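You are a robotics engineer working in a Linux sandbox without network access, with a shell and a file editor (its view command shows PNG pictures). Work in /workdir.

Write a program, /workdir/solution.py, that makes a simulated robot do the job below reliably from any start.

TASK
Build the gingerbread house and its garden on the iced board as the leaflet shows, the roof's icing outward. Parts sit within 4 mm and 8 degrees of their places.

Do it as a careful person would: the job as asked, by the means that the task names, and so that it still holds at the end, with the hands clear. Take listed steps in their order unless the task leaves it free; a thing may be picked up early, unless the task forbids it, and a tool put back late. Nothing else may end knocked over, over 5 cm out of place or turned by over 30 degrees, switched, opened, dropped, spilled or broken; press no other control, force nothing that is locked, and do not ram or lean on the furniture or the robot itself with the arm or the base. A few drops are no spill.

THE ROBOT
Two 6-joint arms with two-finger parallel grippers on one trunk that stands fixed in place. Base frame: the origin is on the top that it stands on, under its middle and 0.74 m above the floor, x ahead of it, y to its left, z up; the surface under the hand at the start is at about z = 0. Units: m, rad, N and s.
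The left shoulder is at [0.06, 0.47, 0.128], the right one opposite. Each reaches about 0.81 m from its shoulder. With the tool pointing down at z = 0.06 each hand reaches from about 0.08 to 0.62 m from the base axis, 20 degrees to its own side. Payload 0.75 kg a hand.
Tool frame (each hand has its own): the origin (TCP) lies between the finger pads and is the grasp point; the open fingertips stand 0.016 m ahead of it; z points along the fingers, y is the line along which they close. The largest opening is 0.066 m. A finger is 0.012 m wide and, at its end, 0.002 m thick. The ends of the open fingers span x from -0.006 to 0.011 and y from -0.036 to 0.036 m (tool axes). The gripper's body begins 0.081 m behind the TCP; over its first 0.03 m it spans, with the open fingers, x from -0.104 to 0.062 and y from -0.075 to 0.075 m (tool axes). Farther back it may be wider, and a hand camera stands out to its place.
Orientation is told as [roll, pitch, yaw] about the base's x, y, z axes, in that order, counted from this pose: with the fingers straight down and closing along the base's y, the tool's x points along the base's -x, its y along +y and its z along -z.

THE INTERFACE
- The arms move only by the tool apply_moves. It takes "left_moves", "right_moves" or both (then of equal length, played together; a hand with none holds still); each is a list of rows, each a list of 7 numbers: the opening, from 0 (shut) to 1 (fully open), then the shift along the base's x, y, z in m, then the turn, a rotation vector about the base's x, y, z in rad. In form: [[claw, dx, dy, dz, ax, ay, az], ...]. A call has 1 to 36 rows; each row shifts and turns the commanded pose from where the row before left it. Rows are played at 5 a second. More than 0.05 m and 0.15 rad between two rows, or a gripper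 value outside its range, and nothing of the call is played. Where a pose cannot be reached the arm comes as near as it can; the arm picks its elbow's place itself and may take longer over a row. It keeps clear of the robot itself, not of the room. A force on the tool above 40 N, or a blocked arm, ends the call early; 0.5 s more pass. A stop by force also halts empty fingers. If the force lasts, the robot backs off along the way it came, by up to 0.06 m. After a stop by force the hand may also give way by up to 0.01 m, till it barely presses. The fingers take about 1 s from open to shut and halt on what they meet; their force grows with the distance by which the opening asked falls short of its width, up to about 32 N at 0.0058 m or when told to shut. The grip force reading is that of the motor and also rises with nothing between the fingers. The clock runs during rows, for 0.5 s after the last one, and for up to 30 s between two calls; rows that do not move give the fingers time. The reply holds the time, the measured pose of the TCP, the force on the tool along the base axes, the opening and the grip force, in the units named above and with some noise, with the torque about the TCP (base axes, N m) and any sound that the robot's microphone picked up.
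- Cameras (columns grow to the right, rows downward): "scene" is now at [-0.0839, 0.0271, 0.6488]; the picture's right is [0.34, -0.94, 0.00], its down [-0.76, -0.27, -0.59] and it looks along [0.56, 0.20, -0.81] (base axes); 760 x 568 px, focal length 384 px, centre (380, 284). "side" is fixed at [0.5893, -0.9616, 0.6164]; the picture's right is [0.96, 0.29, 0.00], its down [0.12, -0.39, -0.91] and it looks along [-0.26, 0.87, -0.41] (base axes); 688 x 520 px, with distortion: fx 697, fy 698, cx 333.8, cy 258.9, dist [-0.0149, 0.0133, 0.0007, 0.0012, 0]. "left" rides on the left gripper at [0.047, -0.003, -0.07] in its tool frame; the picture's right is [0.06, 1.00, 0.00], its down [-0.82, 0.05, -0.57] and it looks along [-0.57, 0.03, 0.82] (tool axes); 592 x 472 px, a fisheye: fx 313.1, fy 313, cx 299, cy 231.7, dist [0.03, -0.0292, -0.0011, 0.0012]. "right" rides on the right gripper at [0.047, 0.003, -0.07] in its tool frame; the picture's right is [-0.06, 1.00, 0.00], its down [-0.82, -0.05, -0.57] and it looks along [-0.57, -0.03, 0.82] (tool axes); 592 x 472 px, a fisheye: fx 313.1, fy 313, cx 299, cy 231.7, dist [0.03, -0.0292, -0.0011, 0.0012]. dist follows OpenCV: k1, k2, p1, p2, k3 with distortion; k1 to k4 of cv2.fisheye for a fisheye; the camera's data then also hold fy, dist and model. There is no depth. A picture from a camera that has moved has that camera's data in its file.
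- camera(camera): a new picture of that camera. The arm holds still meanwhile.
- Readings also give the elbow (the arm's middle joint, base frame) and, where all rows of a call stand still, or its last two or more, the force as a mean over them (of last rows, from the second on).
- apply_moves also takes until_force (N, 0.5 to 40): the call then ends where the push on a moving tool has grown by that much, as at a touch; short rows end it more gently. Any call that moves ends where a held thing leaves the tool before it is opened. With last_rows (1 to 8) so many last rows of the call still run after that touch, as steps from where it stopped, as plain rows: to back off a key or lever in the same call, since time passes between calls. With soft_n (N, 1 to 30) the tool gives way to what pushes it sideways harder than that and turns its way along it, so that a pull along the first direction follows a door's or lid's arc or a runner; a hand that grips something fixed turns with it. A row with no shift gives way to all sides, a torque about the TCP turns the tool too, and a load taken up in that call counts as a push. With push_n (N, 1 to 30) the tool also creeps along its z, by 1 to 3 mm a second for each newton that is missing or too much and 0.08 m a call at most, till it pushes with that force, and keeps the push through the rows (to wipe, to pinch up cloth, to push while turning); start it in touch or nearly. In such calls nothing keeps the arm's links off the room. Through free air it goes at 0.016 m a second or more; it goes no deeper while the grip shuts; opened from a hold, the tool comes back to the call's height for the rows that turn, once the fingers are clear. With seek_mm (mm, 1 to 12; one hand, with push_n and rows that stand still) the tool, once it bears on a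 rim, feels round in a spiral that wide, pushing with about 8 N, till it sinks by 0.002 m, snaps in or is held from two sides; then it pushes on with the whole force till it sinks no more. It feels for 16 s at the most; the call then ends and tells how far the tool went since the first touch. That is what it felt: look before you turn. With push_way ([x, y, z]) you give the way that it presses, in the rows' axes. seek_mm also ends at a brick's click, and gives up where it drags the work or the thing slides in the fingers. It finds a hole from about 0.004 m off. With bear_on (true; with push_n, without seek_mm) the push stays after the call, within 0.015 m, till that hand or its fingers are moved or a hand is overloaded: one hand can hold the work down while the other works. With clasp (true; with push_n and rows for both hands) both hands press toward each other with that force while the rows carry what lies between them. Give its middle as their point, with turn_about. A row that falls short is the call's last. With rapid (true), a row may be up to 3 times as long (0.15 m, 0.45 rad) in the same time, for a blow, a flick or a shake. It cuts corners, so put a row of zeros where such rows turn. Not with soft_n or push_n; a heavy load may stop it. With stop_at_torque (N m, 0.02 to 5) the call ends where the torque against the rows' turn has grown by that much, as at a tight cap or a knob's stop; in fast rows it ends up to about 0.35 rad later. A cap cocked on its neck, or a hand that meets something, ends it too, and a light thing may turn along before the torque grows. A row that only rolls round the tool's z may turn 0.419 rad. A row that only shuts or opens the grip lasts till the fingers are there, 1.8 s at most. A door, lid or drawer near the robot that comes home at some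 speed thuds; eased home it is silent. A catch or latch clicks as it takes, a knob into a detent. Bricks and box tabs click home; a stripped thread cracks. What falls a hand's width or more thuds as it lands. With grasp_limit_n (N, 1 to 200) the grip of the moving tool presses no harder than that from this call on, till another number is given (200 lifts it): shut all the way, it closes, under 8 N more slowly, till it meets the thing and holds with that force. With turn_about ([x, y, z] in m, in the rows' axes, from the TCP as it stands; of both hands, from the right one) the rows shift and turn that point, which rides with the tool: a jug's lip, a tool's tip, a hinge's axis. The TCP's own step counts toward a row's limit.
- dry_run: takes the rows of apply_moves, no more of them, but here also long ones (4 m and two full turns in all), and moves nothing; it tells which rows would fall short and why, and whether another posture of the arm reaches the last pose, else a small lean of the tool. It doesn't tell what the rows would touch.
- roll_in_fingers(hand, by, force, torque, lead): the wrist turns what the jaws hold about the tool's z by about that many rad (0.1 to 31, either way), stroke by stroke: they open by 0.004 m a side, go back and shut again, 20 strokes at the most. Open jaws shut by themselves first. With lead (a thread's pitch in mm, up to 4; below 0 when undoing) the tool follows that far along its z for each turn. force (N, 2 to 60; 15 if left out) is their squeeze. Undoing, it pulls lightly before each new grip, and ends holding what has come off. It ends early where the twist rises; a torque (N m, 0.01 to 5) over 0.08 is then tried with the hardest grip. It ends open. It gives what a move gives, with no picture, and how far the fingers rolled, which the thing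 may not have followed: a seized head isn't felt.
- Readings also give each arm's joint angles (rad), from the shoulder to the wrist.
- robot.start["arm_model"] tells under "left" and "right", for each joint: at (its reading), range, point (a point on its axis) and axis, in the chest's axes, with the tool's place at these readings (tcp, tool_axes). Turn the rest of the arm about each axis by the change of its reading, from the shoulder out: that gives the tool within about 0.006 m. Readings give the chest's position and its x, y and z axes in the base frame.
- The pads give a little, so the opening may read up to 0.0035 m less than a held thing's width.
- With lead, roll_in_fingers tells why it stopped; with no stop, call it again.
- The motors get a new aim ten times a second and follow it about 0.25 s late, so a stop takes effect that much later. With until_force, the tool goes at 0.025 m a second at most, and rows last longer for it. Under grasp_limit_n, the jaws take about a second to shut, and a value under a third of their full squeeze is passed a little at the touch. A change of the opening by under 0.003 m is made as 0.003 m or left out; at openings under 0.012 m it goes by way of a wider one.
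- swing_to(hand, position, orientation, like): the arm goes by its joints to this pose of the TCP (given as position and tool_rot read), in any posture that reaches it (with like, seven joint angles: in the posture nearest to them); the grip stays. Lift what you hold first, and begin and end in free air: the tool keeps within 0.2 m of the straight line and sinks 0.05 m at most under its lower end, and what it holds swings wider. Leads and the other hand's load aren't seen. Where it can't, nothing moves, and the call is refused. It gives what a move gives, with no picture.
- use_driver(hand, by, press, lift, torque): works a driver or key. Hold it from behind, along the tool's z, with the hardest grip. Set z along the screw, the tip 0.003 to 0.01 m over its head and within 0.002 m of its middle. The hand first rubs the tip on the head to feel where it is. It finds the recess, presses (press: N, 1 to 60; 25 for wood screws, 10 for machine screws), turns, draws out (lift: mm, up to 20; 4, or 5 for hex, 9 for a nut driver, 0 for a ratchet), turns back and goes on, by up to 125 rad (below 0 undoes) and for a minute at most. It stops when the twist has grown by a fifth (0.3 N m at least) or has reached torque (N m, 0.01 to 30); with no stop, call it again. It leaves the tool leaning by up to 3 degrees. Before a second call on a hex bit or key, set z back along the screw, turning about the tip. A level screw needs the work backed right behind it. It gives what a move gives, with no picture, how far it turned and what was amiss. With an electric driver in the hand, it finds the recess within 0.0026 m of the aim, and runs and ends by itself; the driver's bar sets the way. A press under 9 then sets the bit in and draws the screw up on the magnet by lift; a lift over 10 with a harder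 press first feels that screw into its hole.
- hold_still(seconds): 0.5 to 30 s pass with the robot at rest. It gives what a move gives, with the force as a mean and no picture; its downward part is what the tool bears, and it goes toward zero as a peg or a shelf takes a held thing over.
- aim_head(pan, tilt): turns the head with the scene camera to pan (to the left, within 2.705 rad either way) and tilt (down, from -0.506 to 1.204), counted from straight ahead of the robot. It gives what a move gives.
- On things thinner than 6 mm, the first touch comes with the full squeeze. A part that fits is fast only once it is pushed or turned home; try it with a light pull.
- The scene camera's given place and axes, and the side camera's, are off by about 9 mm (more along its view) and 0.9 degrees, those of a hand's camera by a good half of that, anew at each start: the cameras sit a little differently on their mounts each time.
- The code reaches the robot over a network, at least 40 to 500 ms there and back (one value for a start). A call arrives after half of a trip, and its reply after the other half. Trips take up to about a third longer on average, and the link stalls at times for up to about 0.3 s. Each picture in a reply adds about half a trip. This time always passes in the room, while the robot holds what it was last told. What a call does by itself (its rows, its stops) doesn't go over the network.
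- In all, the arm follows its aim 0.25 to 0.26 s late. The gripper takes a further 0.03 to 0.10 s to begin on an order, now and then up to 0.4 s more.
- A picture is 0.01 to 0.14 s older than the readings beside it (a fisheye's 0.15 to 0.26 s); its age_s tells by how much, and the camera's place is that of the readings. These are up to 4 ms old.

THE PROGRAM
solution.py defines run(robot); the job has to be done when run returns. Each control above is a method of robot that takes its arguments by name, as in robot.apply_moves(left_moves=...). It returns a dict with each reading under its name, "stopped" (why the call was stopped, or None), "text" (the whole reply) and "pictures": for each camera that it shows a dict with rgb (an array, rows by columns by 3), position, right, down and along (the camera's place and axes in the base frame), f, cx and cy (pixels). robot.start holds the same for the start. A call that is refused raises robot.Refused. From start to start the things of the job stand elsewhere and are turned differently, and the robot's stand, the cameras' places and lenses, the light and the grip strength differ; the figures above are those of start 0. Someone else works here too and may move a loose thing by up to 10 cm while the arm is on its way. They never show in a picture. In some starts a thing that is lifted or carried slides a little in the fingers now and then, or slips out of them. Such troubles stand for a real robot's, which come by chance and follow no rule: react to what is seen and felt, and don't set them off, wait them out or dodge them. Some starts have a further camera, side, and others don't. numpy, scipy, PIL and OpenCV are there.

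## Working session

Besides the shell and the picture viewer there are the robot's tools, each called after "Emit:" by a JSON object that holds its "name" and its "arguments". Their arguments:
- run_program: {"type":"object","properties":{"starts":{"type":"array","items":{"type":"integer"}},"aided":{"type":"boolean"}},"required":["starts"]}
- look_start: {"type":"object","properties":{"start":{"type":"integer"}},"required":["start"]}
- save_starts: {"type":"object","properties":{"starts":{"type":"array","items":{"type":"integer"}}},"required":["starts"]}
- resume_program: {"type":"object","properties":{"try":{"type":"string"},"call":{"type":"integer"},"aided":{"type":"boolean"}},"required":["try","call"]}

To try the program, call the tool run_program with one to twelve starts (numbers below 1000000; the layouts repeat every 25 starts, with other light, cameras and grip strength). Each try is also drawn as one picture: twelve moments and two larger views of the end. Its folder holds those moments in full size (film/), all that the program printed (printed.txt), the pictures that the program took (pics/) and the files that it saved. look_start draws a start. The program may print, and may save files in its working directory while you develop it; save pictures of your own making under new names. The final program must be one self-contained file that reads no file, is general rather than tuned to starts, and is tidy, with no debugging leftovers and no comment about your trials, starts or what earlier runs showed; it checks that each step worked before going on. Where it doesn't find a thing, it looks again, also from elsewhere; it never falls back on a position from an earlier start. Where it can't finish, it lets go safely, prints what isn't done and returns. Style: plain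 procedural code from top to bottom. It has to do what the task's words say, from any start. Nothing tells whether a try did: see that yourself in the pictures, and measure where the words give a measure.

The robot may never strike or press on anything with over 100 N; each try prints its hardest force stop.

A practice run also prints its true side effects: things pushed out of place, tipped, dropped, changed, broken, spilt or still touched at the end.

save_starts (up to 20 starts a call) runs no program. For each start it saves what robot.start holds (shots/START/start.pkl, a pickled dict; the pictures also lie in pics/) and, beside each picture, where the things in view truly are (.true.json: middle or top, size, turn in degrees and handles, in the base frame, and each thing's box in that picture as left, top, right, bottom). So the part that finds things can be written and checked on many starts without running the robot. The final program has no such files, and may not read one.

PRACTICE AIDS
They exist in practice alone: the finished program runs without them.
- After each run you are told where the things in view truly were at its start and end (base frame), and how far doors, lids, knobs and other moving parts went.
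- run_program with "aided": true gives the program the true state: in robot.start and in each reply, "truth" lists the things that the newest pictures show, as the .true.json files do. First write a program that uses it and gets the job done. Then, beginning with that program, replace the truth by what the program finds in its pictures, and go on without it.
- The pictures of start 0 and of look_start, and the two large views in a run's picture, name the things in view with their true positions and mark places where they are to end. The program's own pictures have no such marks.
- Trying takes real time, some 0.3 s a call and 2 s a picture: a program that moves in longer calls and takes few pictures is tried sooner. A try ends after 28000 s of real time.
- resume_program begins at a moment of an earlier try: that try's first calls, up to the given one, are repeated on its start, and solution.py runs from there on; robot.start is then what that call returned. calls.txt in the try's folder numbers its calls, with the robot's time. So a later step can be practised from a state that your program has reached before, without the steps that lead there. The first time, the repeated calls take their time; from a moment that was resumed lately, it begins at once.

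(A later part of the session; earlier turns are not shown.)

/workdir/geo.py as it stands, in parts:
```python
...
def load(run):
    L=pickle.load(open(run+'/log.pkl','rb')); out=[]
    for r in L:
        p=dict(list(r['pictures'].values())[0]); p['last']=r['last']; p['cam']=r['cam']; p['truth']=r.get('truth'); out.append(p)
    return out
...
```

View /workdir/v/a.png

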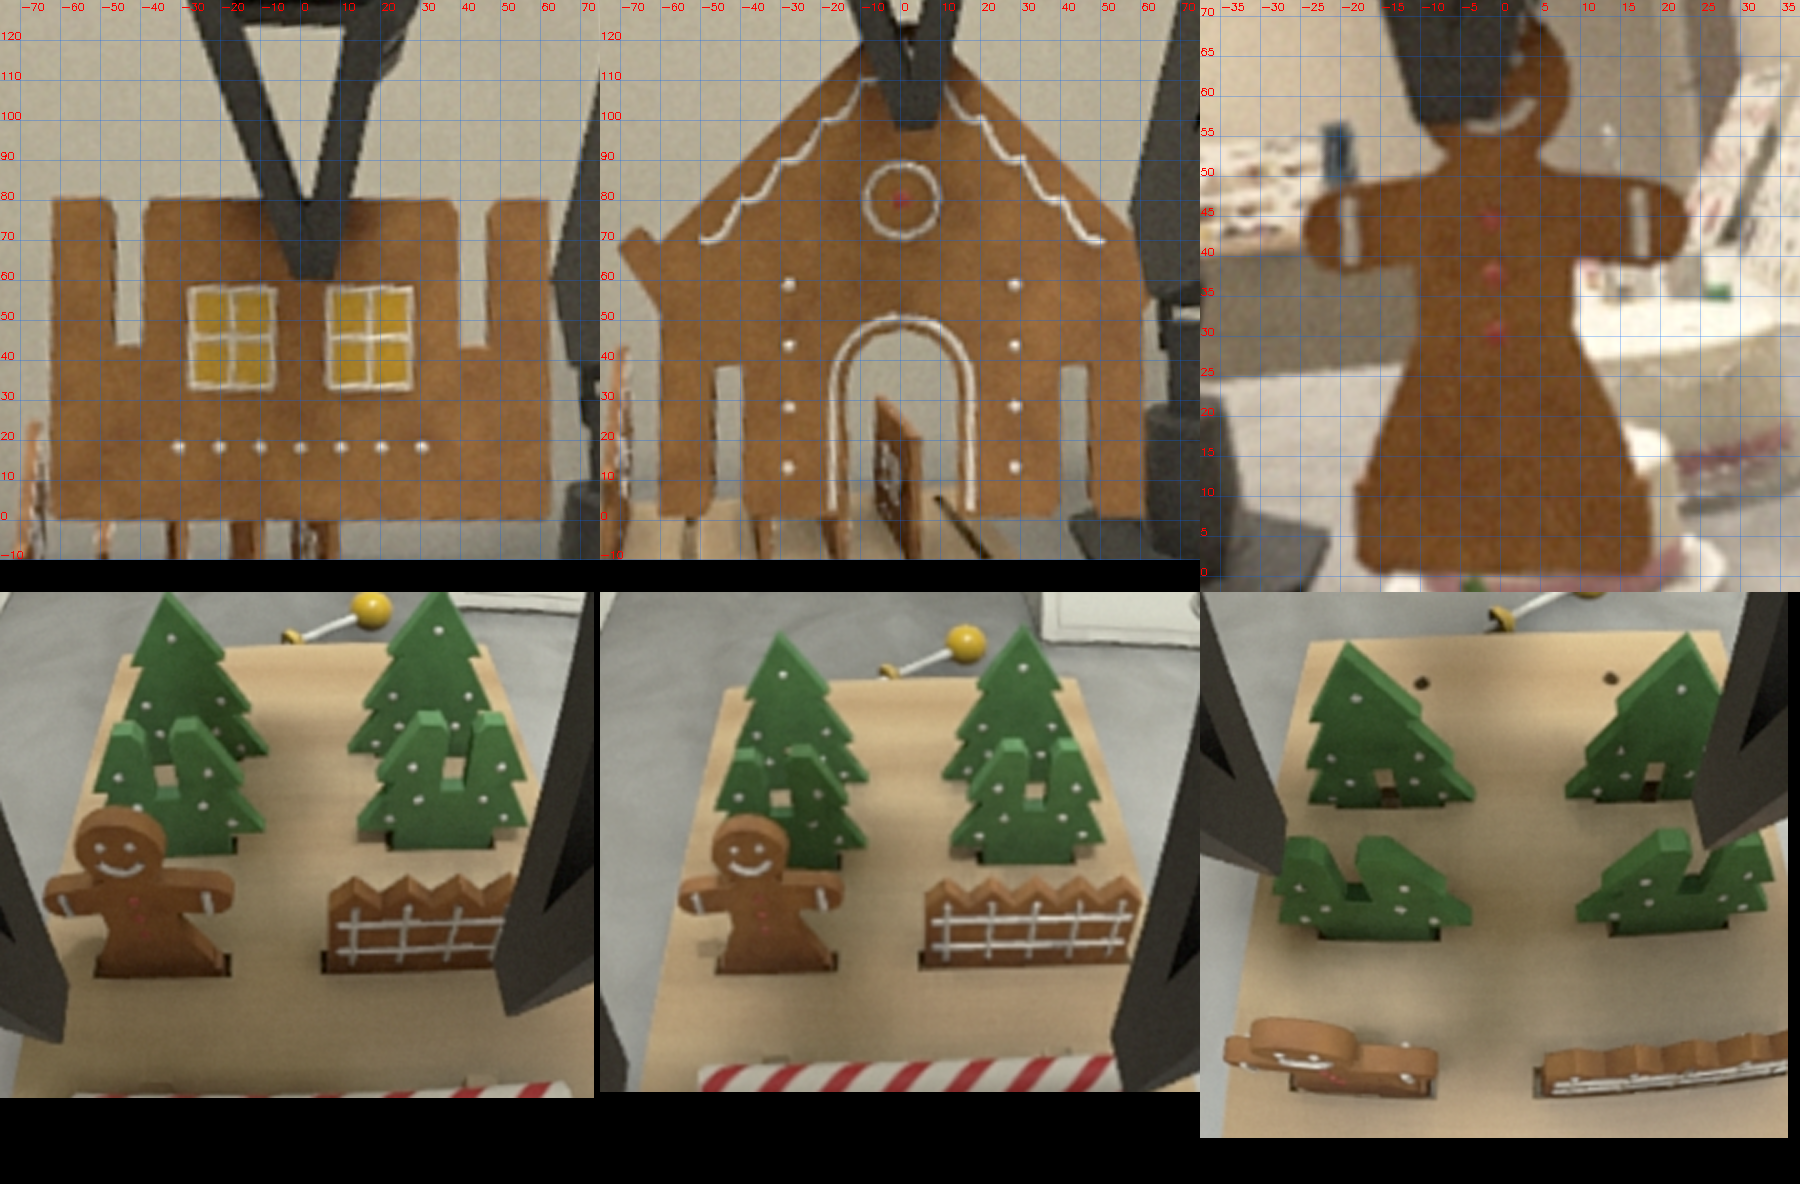

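```bash
cd /workdir && ls -la . src runs v && cat src/a_base.py && cat dev.py
```

```text
.:
total 300
drwxr-xr-x  8 agent agent   4096 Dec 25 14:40 .
drwxr-xr-x 22 root  root    4096 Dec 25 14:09 ..
-rw-r--r--  1 agent agent   4605 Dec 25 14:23 ba.py
-rw-r--r--  1 agent agent   1765 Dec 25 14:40 dev.py
-rw-r--r--  1 agent agent   1365 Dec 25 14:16 explib.py
-rw-r--r--  1 agent agent   2737 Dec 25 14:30 fing.pkl
-rw-r--r--  1 agent agent   2178 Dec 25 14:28 fing0.py
-rw-r--r--  1 agent agent   3994 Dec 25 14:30 fing1.py
-rw-r--r--  1 agent agent   3088 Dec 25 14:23 geo.py
-rw-r--r--  1 agent agent   2116 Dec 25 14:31 kin0.py
-rw-r--r--  1 agent agent 104524 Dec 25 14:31 kin1.pkl
-rw-r--r--  1 agent agent   1351 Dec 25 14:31 kin1.py
-rw-r--r--  1 agent agent 104352 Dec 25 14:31 kin2.pkl
-rw-r--r--  1 agent agent    743 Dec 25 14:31 kin2.py
-rw-r--r--  1 agent agent    660 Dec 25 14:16 mont.py
drwxr-xr-x  2 agent agent   4096 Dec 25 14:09 pics
drwxr-xr-x  9 agent agent   4096 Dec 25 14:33 runs
drwxr-xr-x 27 agent agent   4096 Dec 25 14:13 shots
-rw-r--r--  1 agent agent   4372 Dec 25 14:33 solution.py
drwxr-xr-x  2 agent agent   4096 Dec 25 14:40 src
drwxr-xr-x  3 agent agent   4096 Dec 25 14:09 start0
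-rw-r--r--  1 agent agent   1038 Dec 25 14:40 t1.py
drwxr-xr-x  2 agent agent   4096 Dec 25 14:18 v

runs:
total 36
drwxr-xr-x 9 agent agent 4096 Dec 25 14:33 .
drwxr-xr-x 8 agent agent 4096 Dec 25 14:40 ..
drwxr-xr-x 3 agent agent 4096 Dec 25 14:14 003_start4
drwxr-xr-x 4 agent agent 4096 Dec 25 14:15 004_start0
drwxr-xr-x 4 agent agent 4096 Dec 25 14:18 005_start0
drwxr-xr-x 4 agent agent 4096 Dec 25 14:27 006_start1
drwxr-xr-x 4 agent agent 4096 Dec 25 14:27 006_start2
drwxr-xr-x 4 agent agent 4096 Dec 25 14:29 007_start2
drwxr-xr-x 4 agent agent 4096 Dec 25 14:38 008_start1

src:
total 16
drwxr-xr-x 2 agent agent 4096 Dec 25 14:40 .
drwxr-xr-x 8 agent agent 4096 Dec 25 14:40 ..
-rw-r--r-- 1 agent agent 7177 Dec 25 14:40 a_base.py

v:
total 18516
drwxr-xr-x 2 agent agent    4096 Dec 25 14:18 .
drwxr-xr-x 8 agent agent    4096 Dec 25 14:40 ..
-rw-r--r-- 1 agent agent 2312639 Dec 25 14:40 a.png
-rw-r--r-- 1 agent agent 2861214 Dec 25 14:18 b.png
-rw-r--r-- 1 agent agent 2441433 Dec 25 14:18 c.png
-rw-r--r-- 1 agent agent 4094278 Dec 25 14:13 m0.png
-rw-r--r-- 1 agent agent 4069925 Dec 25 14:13 m1.png
-rw-r--r-- 1 agent agent 3160227 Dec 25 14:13 m2.png
"""Build the gingerbread house and its garden on the iced board.

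Every thing is known by its shape and is found by fitting that shape's edges to the pictures of the hand
cameras.  Lengths are in metres and angles in radians unless a name or a comment says otherwise; a pose
is a 4 x 4 matrix.
"""
from types import SimpleNamespace as Record

import cv2
import numpy as np
from scipy.ndimage import gaussian_filter1d, map_coordinates
from scipy.spatial.transform import Rotation

MM = 0.001
DEG = np.pi / 180
HANDS = ("left", "right")
inv = np.linalg.inv
norm = np.linalg.norm


class Trouble(Exception):
    """A step could not be done."""


# ---------------------------------------------------------------- poses

def shift(x=0.0, y=0.0, z=0.0):
    pose = np.eye(4)
    pose[:3, 3] = x, y, z
    return pose


def turn(axis, angle):
    i, j = {"x": (1, 2), "y": (2, 0), "z": (0, 1)}[axis]
    pose = np.eye(4)
    pose[i, i] = pose[j, j] = np.cos(angle)
    pose[j, i] = np.sin(angle)
    pose[i, j] = -pose[j, i]
    return pose


def from_vector(vector):
    """The pose for a shift and a rotation vector."""
    pose = shift(*vector[:3])
    pose[:3, :3] = cv2.Rodrigues(np.array(vector[3:], float))[0]
    return pose


def to_vector(pose):
    return np.r_[pose[:3, 3], Rotation.from_matrix(pose[:3, :3]).as_rotvec()]


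def from_axes(x, z, origin):
    """The pose with this z axis and with its x axis as near to x as can be."""
    z = unit(np.array(z, float))
    x = unit(np.array(x, float) - z * np.dot(x, z))
    pose = shift(*origin)
    pose[:3, :3] = np.c_[x, np.cross(z, x), z]
    return pose


def apply(pose, points):
    return np.asarray(points) @ pose[:3, :3].T + pose[:3, 3]


def unit(vectors):
    return vectors / (norm(vectors, axis=-1, keepdims=True) + 1e-12)


def heading(pose):
    return np.arctan2(pose[1, 0], pose[0, 0])


def levelled(pose):
    """The same place and heading, standing flat on the table."""
    return shift(pose[0, 3], pose[1, 3]) @ turn("z", heading(pose))


def apart(a, b):
    """The distance and the angle between two poses."""
    difference = to_vector(inv(a) @ b)
    return norm(difference[:3]), norm(difference[3:])


def solve(residuals, start, rounds=5):
    """Gauss-Newton for residuals given in standard deviations; large ones count less."""
    x = np.array(start, float)
    for _ in range(rounds):
        r = residuals(x)
        slope = np.stack([(residuals(x + 1e-6 * e) - r) / 1e-6 for e in np.eye(len(x))], 1)
        weighted = slope.T / np.sqrt(1 + (r / 3) ** 2)
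        x -= np.linalg.solve(weighted @ slope, weighted @ r)
    return x


# ---------------------------------------------------------------- arm kinematics

SHOULDER = {"left": np.array([0.06, 0.47, 0.128]), "right": np.array([0.06, -0.47, 0.128])}
JOINT_SIGN = {"left": np.array([-1, 1, 1, -1, 1, -1]), "right": np.ones(6)}
JOINT_LOW = np.array([-3.054, -1.815, 0.035, -3.054, -1.832, -3.054])
JOINT_HIGH = np.array([3.054, 1.221, 3.106, 3.054, 2.199, 3.054])
UPPER_ARM, UPPER_BEND, FOREARM, WRIST_TO_TCP = np.hypot(0.06, 0.3), np.arctan2(0.06, 0.3), 0.3, 0.2
DOWN = np.diag([-1.0, 1.0, -1.0, 1.0])


def links(hand, q):
    """The poses of the elbow, the wrist and the tool at the joint angles q."""
    elbow = shift(*SHOULDER[hand]) @ turn("z", q[0]) @ turn("y", q[1]) @ shift(0.06, 0, 0.3) @ turn("y", q[2])
    wrist = elbow @ shift(z=FOREARM) @ turn("z", q[3]) @ turn("y", q[4])
    return elbow, wrist, wrist @ turn("z", q[5]) @ shift(z=WRIST_TO_TCP)


def forward(hand, q):
    return links(hand, q)[2]


def inverse(hand, tool, near=None):
    """The joint angles for a tool pose, elbow up, or None where the wrist is out of reach.

    With near, they are those of the same posture; otherwise the wrist bends downward."""
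    wrist = tool[:3, 3] - WRIST_TO_TCP * tool[:3, 2] - SHOULDER[hand]
    reach = norm(wrist)
    bend = (reach ** 2 - UPPER_ARM ** 2 - FOREARM ** 2) / (2 * UPPER_ARM * FOREARM)
    if abs(bend) > 1:
        return None
    bend = np.arccos(bend)
    lead = np.arctan2(FOREARM * np.sin(bend), UPPER_ARM + FOREARM * np.cos(bend))
    q = np.zeros(6)
    q[:3] = np.arctan2(wrist[1], wrist[0]), np.arccos(wrist[2] / reach) - lead - UPPER_BEND, bend + UPPER_BEND
    rest = (turn("z", q[0]) @ turn("y", q[1] + q[2]))[:3, :3].T @ tool[:3, :3]
    options = []
    for s in (1, -1):
        q[3:] = (np.arctan2(s * rest[1, 2], s * rest[0, 2]), s * np.arccos(np.clip(rest[2, 2], -1, 1)),
                 np.arctan2(s * rest[2, 1], -s * rest[2, 0]))
        options.append(q.copy() if near is None else near + (q - near + np.pi) % (2 * np.pi) - np.pi)
    return options[0] if near is None else min(options, key=lambda option: norm(option - near))


# ---------------------------------------------------------------- cameras

MOUNT = {"left": from_axes((0.0597, 0.9982, 0.0004), (-0.574, 0.0345, 0.818), (0.047, -0.003, -0.07)),
         "right": from_axes((-0.0597, 0.9982, 0.0004), (-0.574, -0.0345, 0.818), (0.047, 0.003, -0.07))}


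def fisheye_gain(k, angle):
    square = angle * angle
    return 1 + square * (k[0] + square * (k[1] + square * (k[2] + square * k[3])))


def project(view, points):
    """The pixels of points that are given in the camera's frame."""
    if view.fisheye:
        radius = np.hypot(points[..., 0], points[..., 1]) + 1e-12
        angle = np.minimum(np.arctan2(radius, points[..., 2]), 1.5)
        scale = angle * fisheye_gain(view.dist, angle) / radius
    else:
        scale = 1 / np.maximum(points[..., 2], 1e-3)
    return points[..., :2] * scale[..., None] * view.focal + view.centre


def pixels(view, points):
    """The pixels of points that are given in the base frame."""
    return project(view, apply(inv(view.pose), points))


def rays(view, spots):
    """Unit directions through pixels, in the base frame."""
    flat = (np.asarray(spots, float) - view.centre) / view.focal
    radius = norm(flat, axis=-1, keepdims=True) + 1e-12
    angle = radius if view.fisheye else np.arctan(radius)
    for _ in range(8 if view.fisheye else 0):
        angle = np.minimum(radius / fisheye_gain(view.dist, angle), 1.5)
    return np.concatenate([flat / radius * np.sin(angle), np.cos(angle)], -1) @ view.pose[:3, :3].T


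def in_frame(view, spots, border=4):
    height, width = view.rgb.shape[:2]
    inside = ((spots > border) & (spots < (width - 1 - border, height - 1 - border))).all(-1)
    return inside & (norm(spots - view.centre, axis=-1) < 318) if view.fisheye else inside


def sample(image, spots, order=1):
    if image.ndim == 3:
        return np.stack([sample(image[..., c], spots, order) for c in range(image.shape[2])], -1)
    return map_coordinates(image, [spots[..., 1], spots[..., 0]], order=order, mode="nearest")


def make_view(picture):
    pose = from_axes(picture["right"], picture["along"], picture["position"])
    return Record(rgb=np.asarray(picture["rgb"], np.float32), pose=pose, hidden=None,
                  fisheye=picture.get("model") == "fisheye", dist=picture.get("dist"),
                  focal=np.array([picture["f"], picture.get("fy", picture["f"])]),
                  centre=np.array([picture["cx"], picture["cy"]]))
import glob,pickle,json,sys
import numpy as np
np.set_printoptions(precision=2,suppress=True,linewidth=200)
for _f in sorted(glob.glob('/workdir/src/*.py')): exec(compile(open(_f).read(),_f,'exec'))
def loadlog(run):
    out=[]
    for r in pickle.load(open(run+'/log.pkl','rb')):
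        v=make_view(list(r['pictures'].values())[0]); v.last=r['last']; v.cam=r['cam']; v.truth=r.get('truth'); out.append(v)
    return out
def bgr(v,g=0.8): return (255*(np.clip(v.rgb[:,:,::-1],0,255)/255.)**g).astype(np.uint8)
def tile(ims,cols,path='/workdir/v/a.png'):
    h=max(i.shape[0] for i in ims); w=max(i.shape[1] for i in ims)
    ims=[cv2.copyMakeBorder(i,0,h-i.shape[0],0,w-i.shape[1],cv2.BORDER_CONSTANT) for i in ims]
    while len(ims)%cols: ims.append(ims[0]*0)
    cv2.imwrite(path,np.vstack([np.hstack(ims[i:i+cols]) for i in range(0,len(ims),cols)]))
def rectify(v,F,xr,zr,res,step=10):
    X,Z=np.meshgrid(np.arange(xr[0],xr[1],res),np.arange(zr[1],zr[0],-res))
    uv=pixels(v,apply(F,np.stack([X,0*X,Z],-1)/1000)).astype(np.float32)
    im=cv2.remap(bgr(v),uv[...,0],uv[...,1],cv2.INTER_CUBIC)
    if step:
      for x in np.arange(np.ceil(xr[0]/step)*step,xr[1],step):
        u=min(int(round((x-xr[0])/res)),im.shape[1]-1); im[:,u]=im[:,u]*0.7+np.array([255,100,0])*0.3; cv2.putText(im,str(int(x)),(u+1,10),0,0.35,(0,0,255),1)
      for y in np.arange(np.ceil(zr[0]/step)*step,zr[1],step):
        w=min(int(round((zr[1]-y)/res)),im.shape[0]-1); im[w]=im[w]*0.7+np.array([255,100,0])*0.3; cv2.putText(im,str(int(y)),(0,w-1),0,0.35,(0,0,255),1)
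    return im
def pnp(v,P,U,init):
    P=np.array(P,float)/1000; U=np.array(U,float)
    x=solve(lambda x:np.r_[(pixels(v,apply(init@from_vector(x),P))-U).ravel(),x*1],np.zeros(6),20); return init@from_vector(x)
```

```bash
cd /workdir && cat fing1.py && cat explib.py && cat solution.py && cat kin0.py
```

```text
from geo import *
from fing0 import mount
from scipy.ndimage import gaussian_filter1d
np.set_printoptions(precision=2,suppress=True,linewidth=200)
# lines: far edge, tip, outer near edge, hole far, hole near
q0=np.array([ -2.5,0,-24,6.5,   15, 9,0,  9,1.5,21.5,20.5,   1.5,2.1,-17,7,  1.5,2.1,9.4,6.6],float)
def lines(q):
    return [((q[0],q[1],14),(q[2],q[3],-50),(-1,0,0),24,(0.03,0.97)),((q[0],q[1],q[4]),(q[5],q[6],q[4]),(0,-.5,1),8,(0.25,0.8)),((q[7],q[8],14),(q[9],q[10],-42),(1,1,0.3),20,(0.04,0.8)),
            ((q[11],q[12],-3.6),(q[13],q[14],-52),(-1,0,0),16,(0.1,0.95)),((q[15],q[16],-3.6),(q[17],q[18],-45),(1,0,0),10,(0.1,0.9))]
def model(q,gap):
    P=[];Tn=[];D=[];K=[]
    for k,(a,b,o,n,(t0,t1)) in enumerate(lines(q)):
        a=np.array(a);b=np.array(b); t=np.linspace(t0,t1,n)[:,None]; p=(a+t*(b-a))/1000+[0,gap/2,0]
        for s in (1,-1):
            m=np.array([1,s,1]); P.append(p*m); Tn.append(np.tile((b-a)*m/np.linalg.norm(b-a),(n,1))); D.append(np.tile(np.array(o)*m,(n,1))); K+= [k]*n
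    return np.vstack(P),np.vstack(Tn),np.vstack(D),np.array(K)
def meas(p,M,q,rng):
    P,Tn,D,K=model(q,p['gap']); I=inv(M); u=proj(p,ap(I,P)); t=proj(p,ap(I,P+1e-4*Tn))-u; n=np.c_[t[:,1],-t[:,0]]; n/=np.linalg.norm(n,axis=1)[:,None]
    n*=np.sign(np.sum(n*(proj(p,ap(I,P+1e-4*D))-u),1))[:,None]
    s=np.arange(-rng-3,rng+3.01,0.5); X=u[:,None]+s[None,:,None]*n[:,None]
    v=map_coordinates(p['G'],[X[...,1],X[...,0]],order=1,mode='nearest'); g=gaussian_filter1d(v,1.6,axis=1,order=1)*2
    inner=np.roll(v,5,1); outer=np.roll(v,-5,1)
    sc=g/(v+10)*np.where(K[:,None]<3,(inner<p['dark'])*(outer>p['dark']*0.9),(outer<p['dark']))*(abs(s)<=rng)*np.exp(-s**2/(2*rng**2))
    k=np.clip(np.argmax(sc,1),3,len(s)-4); i=np.arange(len(k)); good=sc[i,k]>0.025
    for _ in range(3): k=np.clip(k+(g[i,k+1]>g[i,k])-1*(g[i,k-1]>g[i,k]),3,len(s)-4)
    a,b,c=g[i,k-1],g[i,k],g[i,k+1]; off=s[k]+0.25*(a-c)/(a-2*b+c-1e-9)
    ok=good&(u[:,0]>3)&(u[:,0]<588)&(u[:,1]<468)
    if rng>6: ok&=K<3
    if p['gap']<0.03: ok&=K!=1
    return u+off[:,None]*n,n,ok
def res(p,M,q,m):
    y,n,ok=m; return np.sum((proj(p,ap(inv(M),model(q,p['gap'])[0][ok]))-y[ok])*n[ok],1)
groups=[]
for s in range(25):
    d=pickle.load(open(f'shots/{s}/start.pkl','rb'))
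    for h in('left','right'): groups.append((h,[dict(d['pictures'][h],gap=0.066)]))
for s in (1,2):
    L=load(f'runs/006_start{s}')
    for i in (1,2,3,4): groups[2*s][1].append(dict(L[i],gap=[.066,.0495,.033,.0165,.006][i])); groups[2*s+1][1].append(dict(L[50+i],gap=[.066,.0495,.033,.0165,.006][i]))
    print([L[i]['last']['left_finger_gap'] for i in range(6)])
for h,ps in groups:
    for p in ps: p['G']=p['rgb'].astype(float).mean(2); p['dark']=np.percentile(p['G'][250:330,0:80],40)*1.3+22
SD=np.array([.004]*3+[.007]*3); q=q0.copy(); V=np.zeros((len(groups),6))
def fitone(j,rngs):
    h,ps=groups[j]
    for rng in rngs:
        ms=[meas(p,mount(h)@ex(V[j]),q,rng) for p in ps]
        V[j],r,_=gn(lambda v:np.concatenate([v/SD*max(rng/6,.3)]+[res(p,mount(h)@ex(v),q,m) for p,m in zip(ps,ms)]),V[j],rng/5,1e-6,it=3,nprior=6)
    return ms,r
for it,rngs in enumerate([(50,40,25,15,10),(15,10,7),(7,5),(4,),(3,),(3,),(2,),(2,)]):
    H=np.eye(len(q))*0.3; g=(q-q0)*0.3; meds=[]
    for j,(h,ps) in enumerate(groups):
        ms,r=fitone(j,rngs); meds.append(np.median(abs(r[6:])))
        f=lambda x:np.concatenate([x[-6:]/SD*0.6]+[res(p,mount(h)@ex(x[-6:]),x[:-6],m) for p,m in zip(ps,ms)])
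        x=np.r_[q,V[j]]; r=f(x); w=1/(1+(r/(rngs[-1]/5))**2); w[:6]=1
        J=np.stack([(f(x+np.eye(len(x))[k]*1e-6)-r)/1e-6 for k in range(len(x))],1); A=J.T@(J*w[:,None]); b=J.T@(w*r); n=len(q)
        S=A[:n,n:]@inv(A[n:,n:]); H+=A[:n,:n]-S@A[n:,:n]; g+=b[:n]-S@b[n:]
    q=q-np.linalg.solve(H,g); print(it,np.median(meds),np.max(meds),q)
print('mean',V.mean(0)*1000,'sd',V.std(0)*1000,'max',abs(V).max(0)*1000); print((V[:6]*1000))
for l in lines(q): print(np.round(l[0],2),np.round(l[1],2))
pickle.dump((q,V),open('fing.pkl','wb'))
import numpy as np, pickle, time, os
from scipy.spatial.transform import Rotation as Ro
R0=np.diag([-1.,1,-1])
class X:
    def __init__(s,robot):
        s.robot=robot; st=dict(robot.start); s.log=[]; s.last=st
        s.cmd={h:[np.array(st[h+'_position']),Ro.from_euler('xyz',st[h+'_tool_rot']).as_matrix()@R0] for h in('left','right')}
        s.op={'left':1.,'right':1.}
    def go(s,h,p,rpy,op=None,step=0.03,still=0,**kw):
        if op is not None: s.op[h]=op
        R=Ro.from_euler('xyz',rpy,degrees=True).as_matrix()@R0 if np.ndim(rpy)==1 else rpy
        d=np.array(p)-s.cmd[h][0]; w=Ro.from_matrix(R@s.cmd[h][1].T).as_rotvec()
        n=int(max(1,np.ceil(np.linalg.norm(d)/step),np.ceil(np.linalg.norm(w)/0.12)))
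        r=s.robot.apply_moves(**{h+'_moves':[[s.op[h],*(d/n),*(w/n)]]*n+[[s.op[h],0,0,0,0,0,0]]*still},**kw)
        s.cmd[h]=[np.array(p,float),R]; s.last=r
        print(h,np.round(p,4),np.round(Ro.from_matrix(R@R0).as_euler('xyz',degrees=True),1),'->',r[h+'_position'],np.degrees(r[h+'_tool_rot']).round(1),r[h+'_ft_force'],r[h+'_finger_gap'],r['time'],r['stopped'])
        return r
    def pic(s,h):
        r=s.robot.camera(camera=h); r['last']={k:v for k,v in s.last.items() if k not in('pictures','truth')}; r['cam']=h; s.log.append(r); print('pic',len(s.log)-1,h); return r
    def save(s): pickle.dump(s.log,open('log.pkl','wb'))
import numpy as np, pickle, time, os
from scipy.spatial.transform import Rotation as Ro
R0=np.diag([-1.,1,-1])
class X:
    def __init__(s,robot):
        s.robot=robot; st=dict(robot.start); s.log=[]; s.last=st
        s.cmd={h:[np.array(st[h+'_position']),Ro.from_euler('xyz',st[h+'_tool_rot']).as_matrix()@R0] for h in('left','right')}
        s.op={'left':1.,'right':1.}
    def go(s,h,p,rpy,op=None,step=0.03,still=0,**kw):
        if op is not None: s.op[h]=op
        R=Ro.from_euler('xyz',rpy,degrees=True).as_matrix()@R0 if np.ndim(rpy)==1 else rpy
        d=np.array(p)-s.cmd[h][0]; w=Ro.from_matrix(R@s.cmd[h][1].T).as_rotvec()
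        n=int(max(1,np.ceil(np.linalg.norm(d)/step),np.ceil(np.linalg.norm(w)/0.12)))
        r=s.robot.apply_moves(**{h+'_moves':[[s.op[h],*(d/n),*(w/n)]]*n+[[s.op[h],0,0,0,0,0,0]]*still},**kw)
        s.cmd[h]=[np.array(p,float),R]; s.last=r
        print(h,np.round(p,4),np.round(Ro.from_matrix(R@R0).as_euler('xyz',degrees=True),1),'->',r[h+'_position'],np.degrees(r[h+'_tool_rot']).round(1),r[h+'_ft_force'],r[h+'_finger_gap'],r['time'],r['stopped'])
        return r
    def pic(s,h):
        r=s.robot.camera(camera=h); r['last']={k:v for k,v in s.last.items() if k not in('pictures','truth')}; r['cam']=h; s.log.append(r); print('pic',len(s.log)-1,h); return r
    def save(s): pickle.dump(s.log,open('log.pkl','wb'))
def run(robot):
    x=X(robot)
    tr=sorted(robot.start['truth'],key=lambda t:t['centre'][0])
    def precise(h,p,rpy,op=None):
        c=np.array(p,float)
        for k in range(2):
            r=x.go(h,c,rpy,op=op); c=c+(np.array(p)-r[h+'_position'])
        x.go(h,c,rpy)
    x.go('right',[0.28,-0.25,0.28],[0,0,0])
    x.go('right',[0.28,-0.06,0.20],[0,-55,90])
    rack=[t for t in tr if t['centre'][1]>0.3]
    for k,i in enumerate((0,4,5,2)):
        t=rack[i]; c=t['centre']; top=t['foot_top_z'][1]; yaw=t['yaw']+180-6.3
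        x.go('left',[c[0],c[1],0.21],[0,0,yaw],op=0.33)
        precise('left',[c[0],c[1],top+0.025],[0,0,yaw]); x.pic('left')
        p=x.cmd['left'][0]+[0,0,-0.03-0.006*(i>3)]; x.go('left',p,[0,0,yaw],step=0.01); x.pic('left')
        r=x.go('left',p,[0,0,yaw],op=0,still=4); print('grip',r['left_grip_force']); x.pic('left')
        x.go('left',p+[0,0,0.03],[0,0,yaw],step=0.01); x.pic('left')
        x.go('left',[c[0],c[1],0.28],[0,0,yaw]); 
        x.go('left',[0.28,0.10,0.23+0.02*(i>3)],[0,0,-6]); x.pic('left'); x.pic('right')
        x.go('left',[0.28,0.10,0.23+0.02*(i>3)],[0,0,-40]); x.pic('right')
        x.go('left',[0.28,0.10,0.23+0.02*(i>3)],[0,0,-100]);x.go('left',[0.28,0.10,0.23+0.02*(i>3)],[0,0,-186]); x.pic('right')
        x.go('left',[0.28,0.10,0.23+0.02*(i>3)],[0,0,-90])
        x.go('left',[0.33,0.16,0.12+0.04*(i>3)],[0,0,-4]); x.pic('left')
        x.go('left',[0.10+0.02*k,0.22,0.2],[0,0,0]); x.go('left',[0.10+0.02*k,0.22,0.14],[0,0,0]); r=x.go('left',[0.10+0.02*k,0.22,0.14],[0,0,0],op=1,still=4); print([l for l in r['text'].split('\n') if 'sound' in l or 'hear' in l])
        x.go('left',[0.10+0.02*k,0.22,0.22],[0,0,0])
    x.go('right',[0.28,-0.2,0.25],[0,0,0])
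    x.go('left',[0.28,0.11,0.20],[0,-55,-96],op=1)
    names=['gingerbread man','gingerbread fence','lower tree half','pointed tree half','striped candy stick']
    for k,n in enumerate(names):
        t=[t for t in tr if t['name']==n][0]; c=t['centre']; top=t['foot_top_z'][1]; yaw=t['yaw']+180
        c=np.array(c)+[0,0.01*(k==2),0]
        x.go('right',[c[0],c[1],0.16],[0,0,yaw],op=0.4)
        precise('right',[c[0],c[1],top+0.025],[0,0,yaw]); x.pic('right')
        p=x.cmd['right'][0]+[0,0,-0.028+0.008*(k==4)]; x.go('right',p,[0,0,yaw],step=0.01)
        r=x.go('right',p,[0,0,yaw],op=0,still=4); print('grip',r['right_grip_force'])
        x.go('right',p+[0,0,0.03],[0,0,yaw],step=0.01); x.pic('right')
        x.go('right',[c[0],c[1],0.2],[0,0,yaw]); 
        x.go('right',[0.28,0.03,0.2],[0,0,0]); x.pic('left')
        x.go('right',[0.28,0.03,0.2],[0,0,40]); x.pic('left')
        x.go('right',[0.28,0.03,0.2],[0,0,100]); x.go('right',[0.28,0.03,0.2],[0,0,180]); x.pic('left');x.go('right',[0.28,0.03,0.2],[0,0,90])
        x.go('right',[0.40,-0.08-0.04*k,0.14],[0,0,90]);x.go('right',[0.42,-0.05-0.04*k,0.07],[0,0,90]); x.go('right',[0.42,-0.05-0.04*k,0.07],[0,0,90],op=1,still=4); x.go('right',[0.40,-0.08-0.04*k,0.16],[0,0,90])
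    x.save()
    print('.'*1500)
from geo import *
from ba import rect,circ,measure
from fing0 import mount
import sys,json
np.set_printoptions(precision=2,suppress=True,linewidth=200)
R0=np.diag([-1.,1,-1])
def board():
    it=[rect(s*43-3.7,s*43+3.7,-31.2,95.2,n=(3,30)) for s in(-1,1)]+[rect(s*107-17.2,s*107+17.2,16.3,23.7,n=(10,3)) for s in(-1,1)]+[rect(-77.2,-38.8,-78.7,-71.3,n=(10,3)),rect(24.3,91.7,-78.7,-71.3,n=(16,3))]
    it+=[circ(4*(-1)**k,-28-16*k,5.95) for k in range(5)]
    P=np.vstack([i[0] for i in it]); D=np.vstack([i[1] for i in it])
    return np.c_[P/1000,0*P[:,0]],np.c_[D,0*P[:,0]]
if __name__=='__main__':
  q,V=pickle.load(open('fing.pkl','rb')); P,D=board()
  for s,B in ((1,T(Rz(-88),(0.327,0.157,0.016))),(2,T(Rz(-89),(0.289,0.166,0.016)))):
    L=load(f'runs/006_start{s}')[4:50]; G=[p['rgb'].astype(float).mean(2) for p in L]
    mask=cv2.dilate((np.median(np.array(G[2:]),0)<70).astype(np.uint8),np.ones((9,9)))
    out=[]; corr=np.eye(4); rs=np.random.RandomState(0)
    for i,p in enumerate(L):
        if i==1: continue
        C0=campose(p)@ex(V[2*s]); best=None
        for tr in range(25):
            m=inv(C0)@ex(rs.randn(6)*[.007,.007,.003,.01,.01,.02]*(tr>0))@corr@B if 0 else inv(C0)@corr@B@ex(rs.randn(6)*[.007,.007,.003,.01,.01,.02]*(tr>0))
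            for rng in (25,15,8,5,3,2):
                p['_n']=m[:3,2]; y,n,ok=measure(p,G[i],ap(m,P),D@m[:3,:3].T,rng,mask)
                x,r,sd=gn(lambda v:np.r_[v/[.01,.01,.01,.05,.05,.05]*rng/3,np.sum((proj(p,ap(m@ex(v),P[ok]))-y[ok])*n[ok],1)-0.1],np.zeros(6),rng/4,1e-6,it=2,nprior=6); m=m@ex(x)
            sc=np.sum(abs(r)<0.6)
            if best is None or sc>best[0]: best=(sc,m,ok.sum(),sd)
            if sc>0.88*ok.sum() and sc>90: break
        m=best[1]; corr=C0@m@inv(B); C=B@inv(m); Wt=C@inv(mount('left')@ex(V[2*s])); l=p['last']; W=campose(p)@inv(mount('left'))
        qq=np.array(l['left_joint angles'])[[0,1,3,4,5,6]]
        print(i,best[0],best[2],qq,(Wt[:3,3]-W[:3,3])*1000,np.degrees(Ro.from_matrix(Wt[:3,:3]@W[:3,:3].T).as_rotvec()))
        out.append((qq,W,Wt,best[0]/best[2],l))
    pickle.dump(out,open(f'kin{s}.pkl','wb'))
```

View /workdir/start0/pics/000_scene.png

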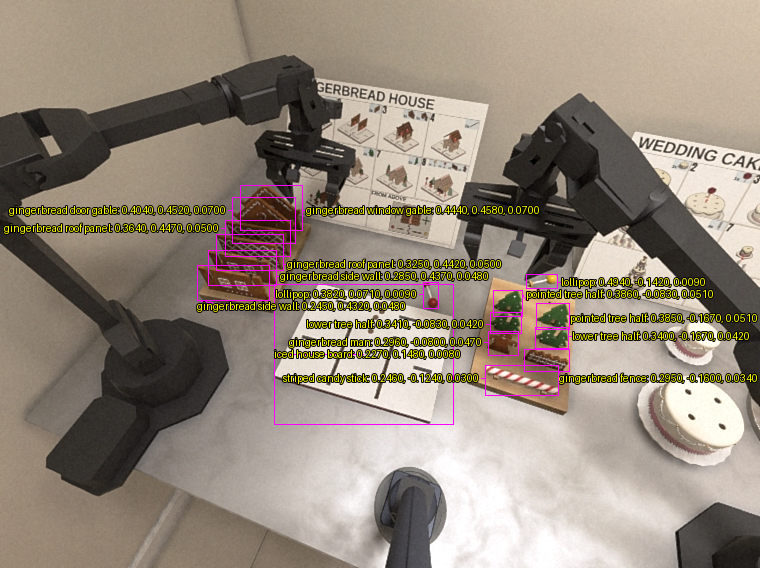

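```bash
cd /workdir && python mont.py runs/005_start0 4 0.75 0 16 17 18 19 20 21 22 23 24 25 26 27 && cat mont.py && python -c "
import json
for t in json.load(open('shots/0/pics/'+sorted(__import__('os').listdir('shots/0/pics'))[-1])): print(t)
" ; ls shots/0/pics
```

```text
import sys,pickle,cv2,numpy as np
# mont.py run out cols scale flip idx...
log=pickle.load(open(sys.argv[1]+'/log.pkl','rb')); cols=int(sys.argv[2]); sc=float(sys.argv[3]); fl=int(sys.argv[4])
ims=[]
for i in map(int,sys.argv[5:]):
    im=np.array(list(log[i]['pictures'].values())[0]['rgb'])[:,:,::-1]
    if fl: im=im[::-1,::-1]
    im=cv2.resize(im,(int(592*sc),int(472*sc)),interpolation=cv2.INTER_CUBIC)
    im=(255*(im/255.)**0.75).astype(np.uint8)
    cv2.putText(im,str(i),(5,25),0,0.8,(0,255,255),2); ims.append(im)
while len(ims)%cols: ims.append(ims[0]*0)
cv2.imwrite('v/a.png',np.vstack([np.hstack(ims[i:i+cols]) for i in range(0,len(ims),cols)]))
time_s
things
000_left.json
000_left.png
000_left.true.json
000_right.json
000_right.png
000_right.true.json
000_scene.json
000_scene.png
000_scene.true.json
000_side.json
000_side.png
000_side.true.json
```

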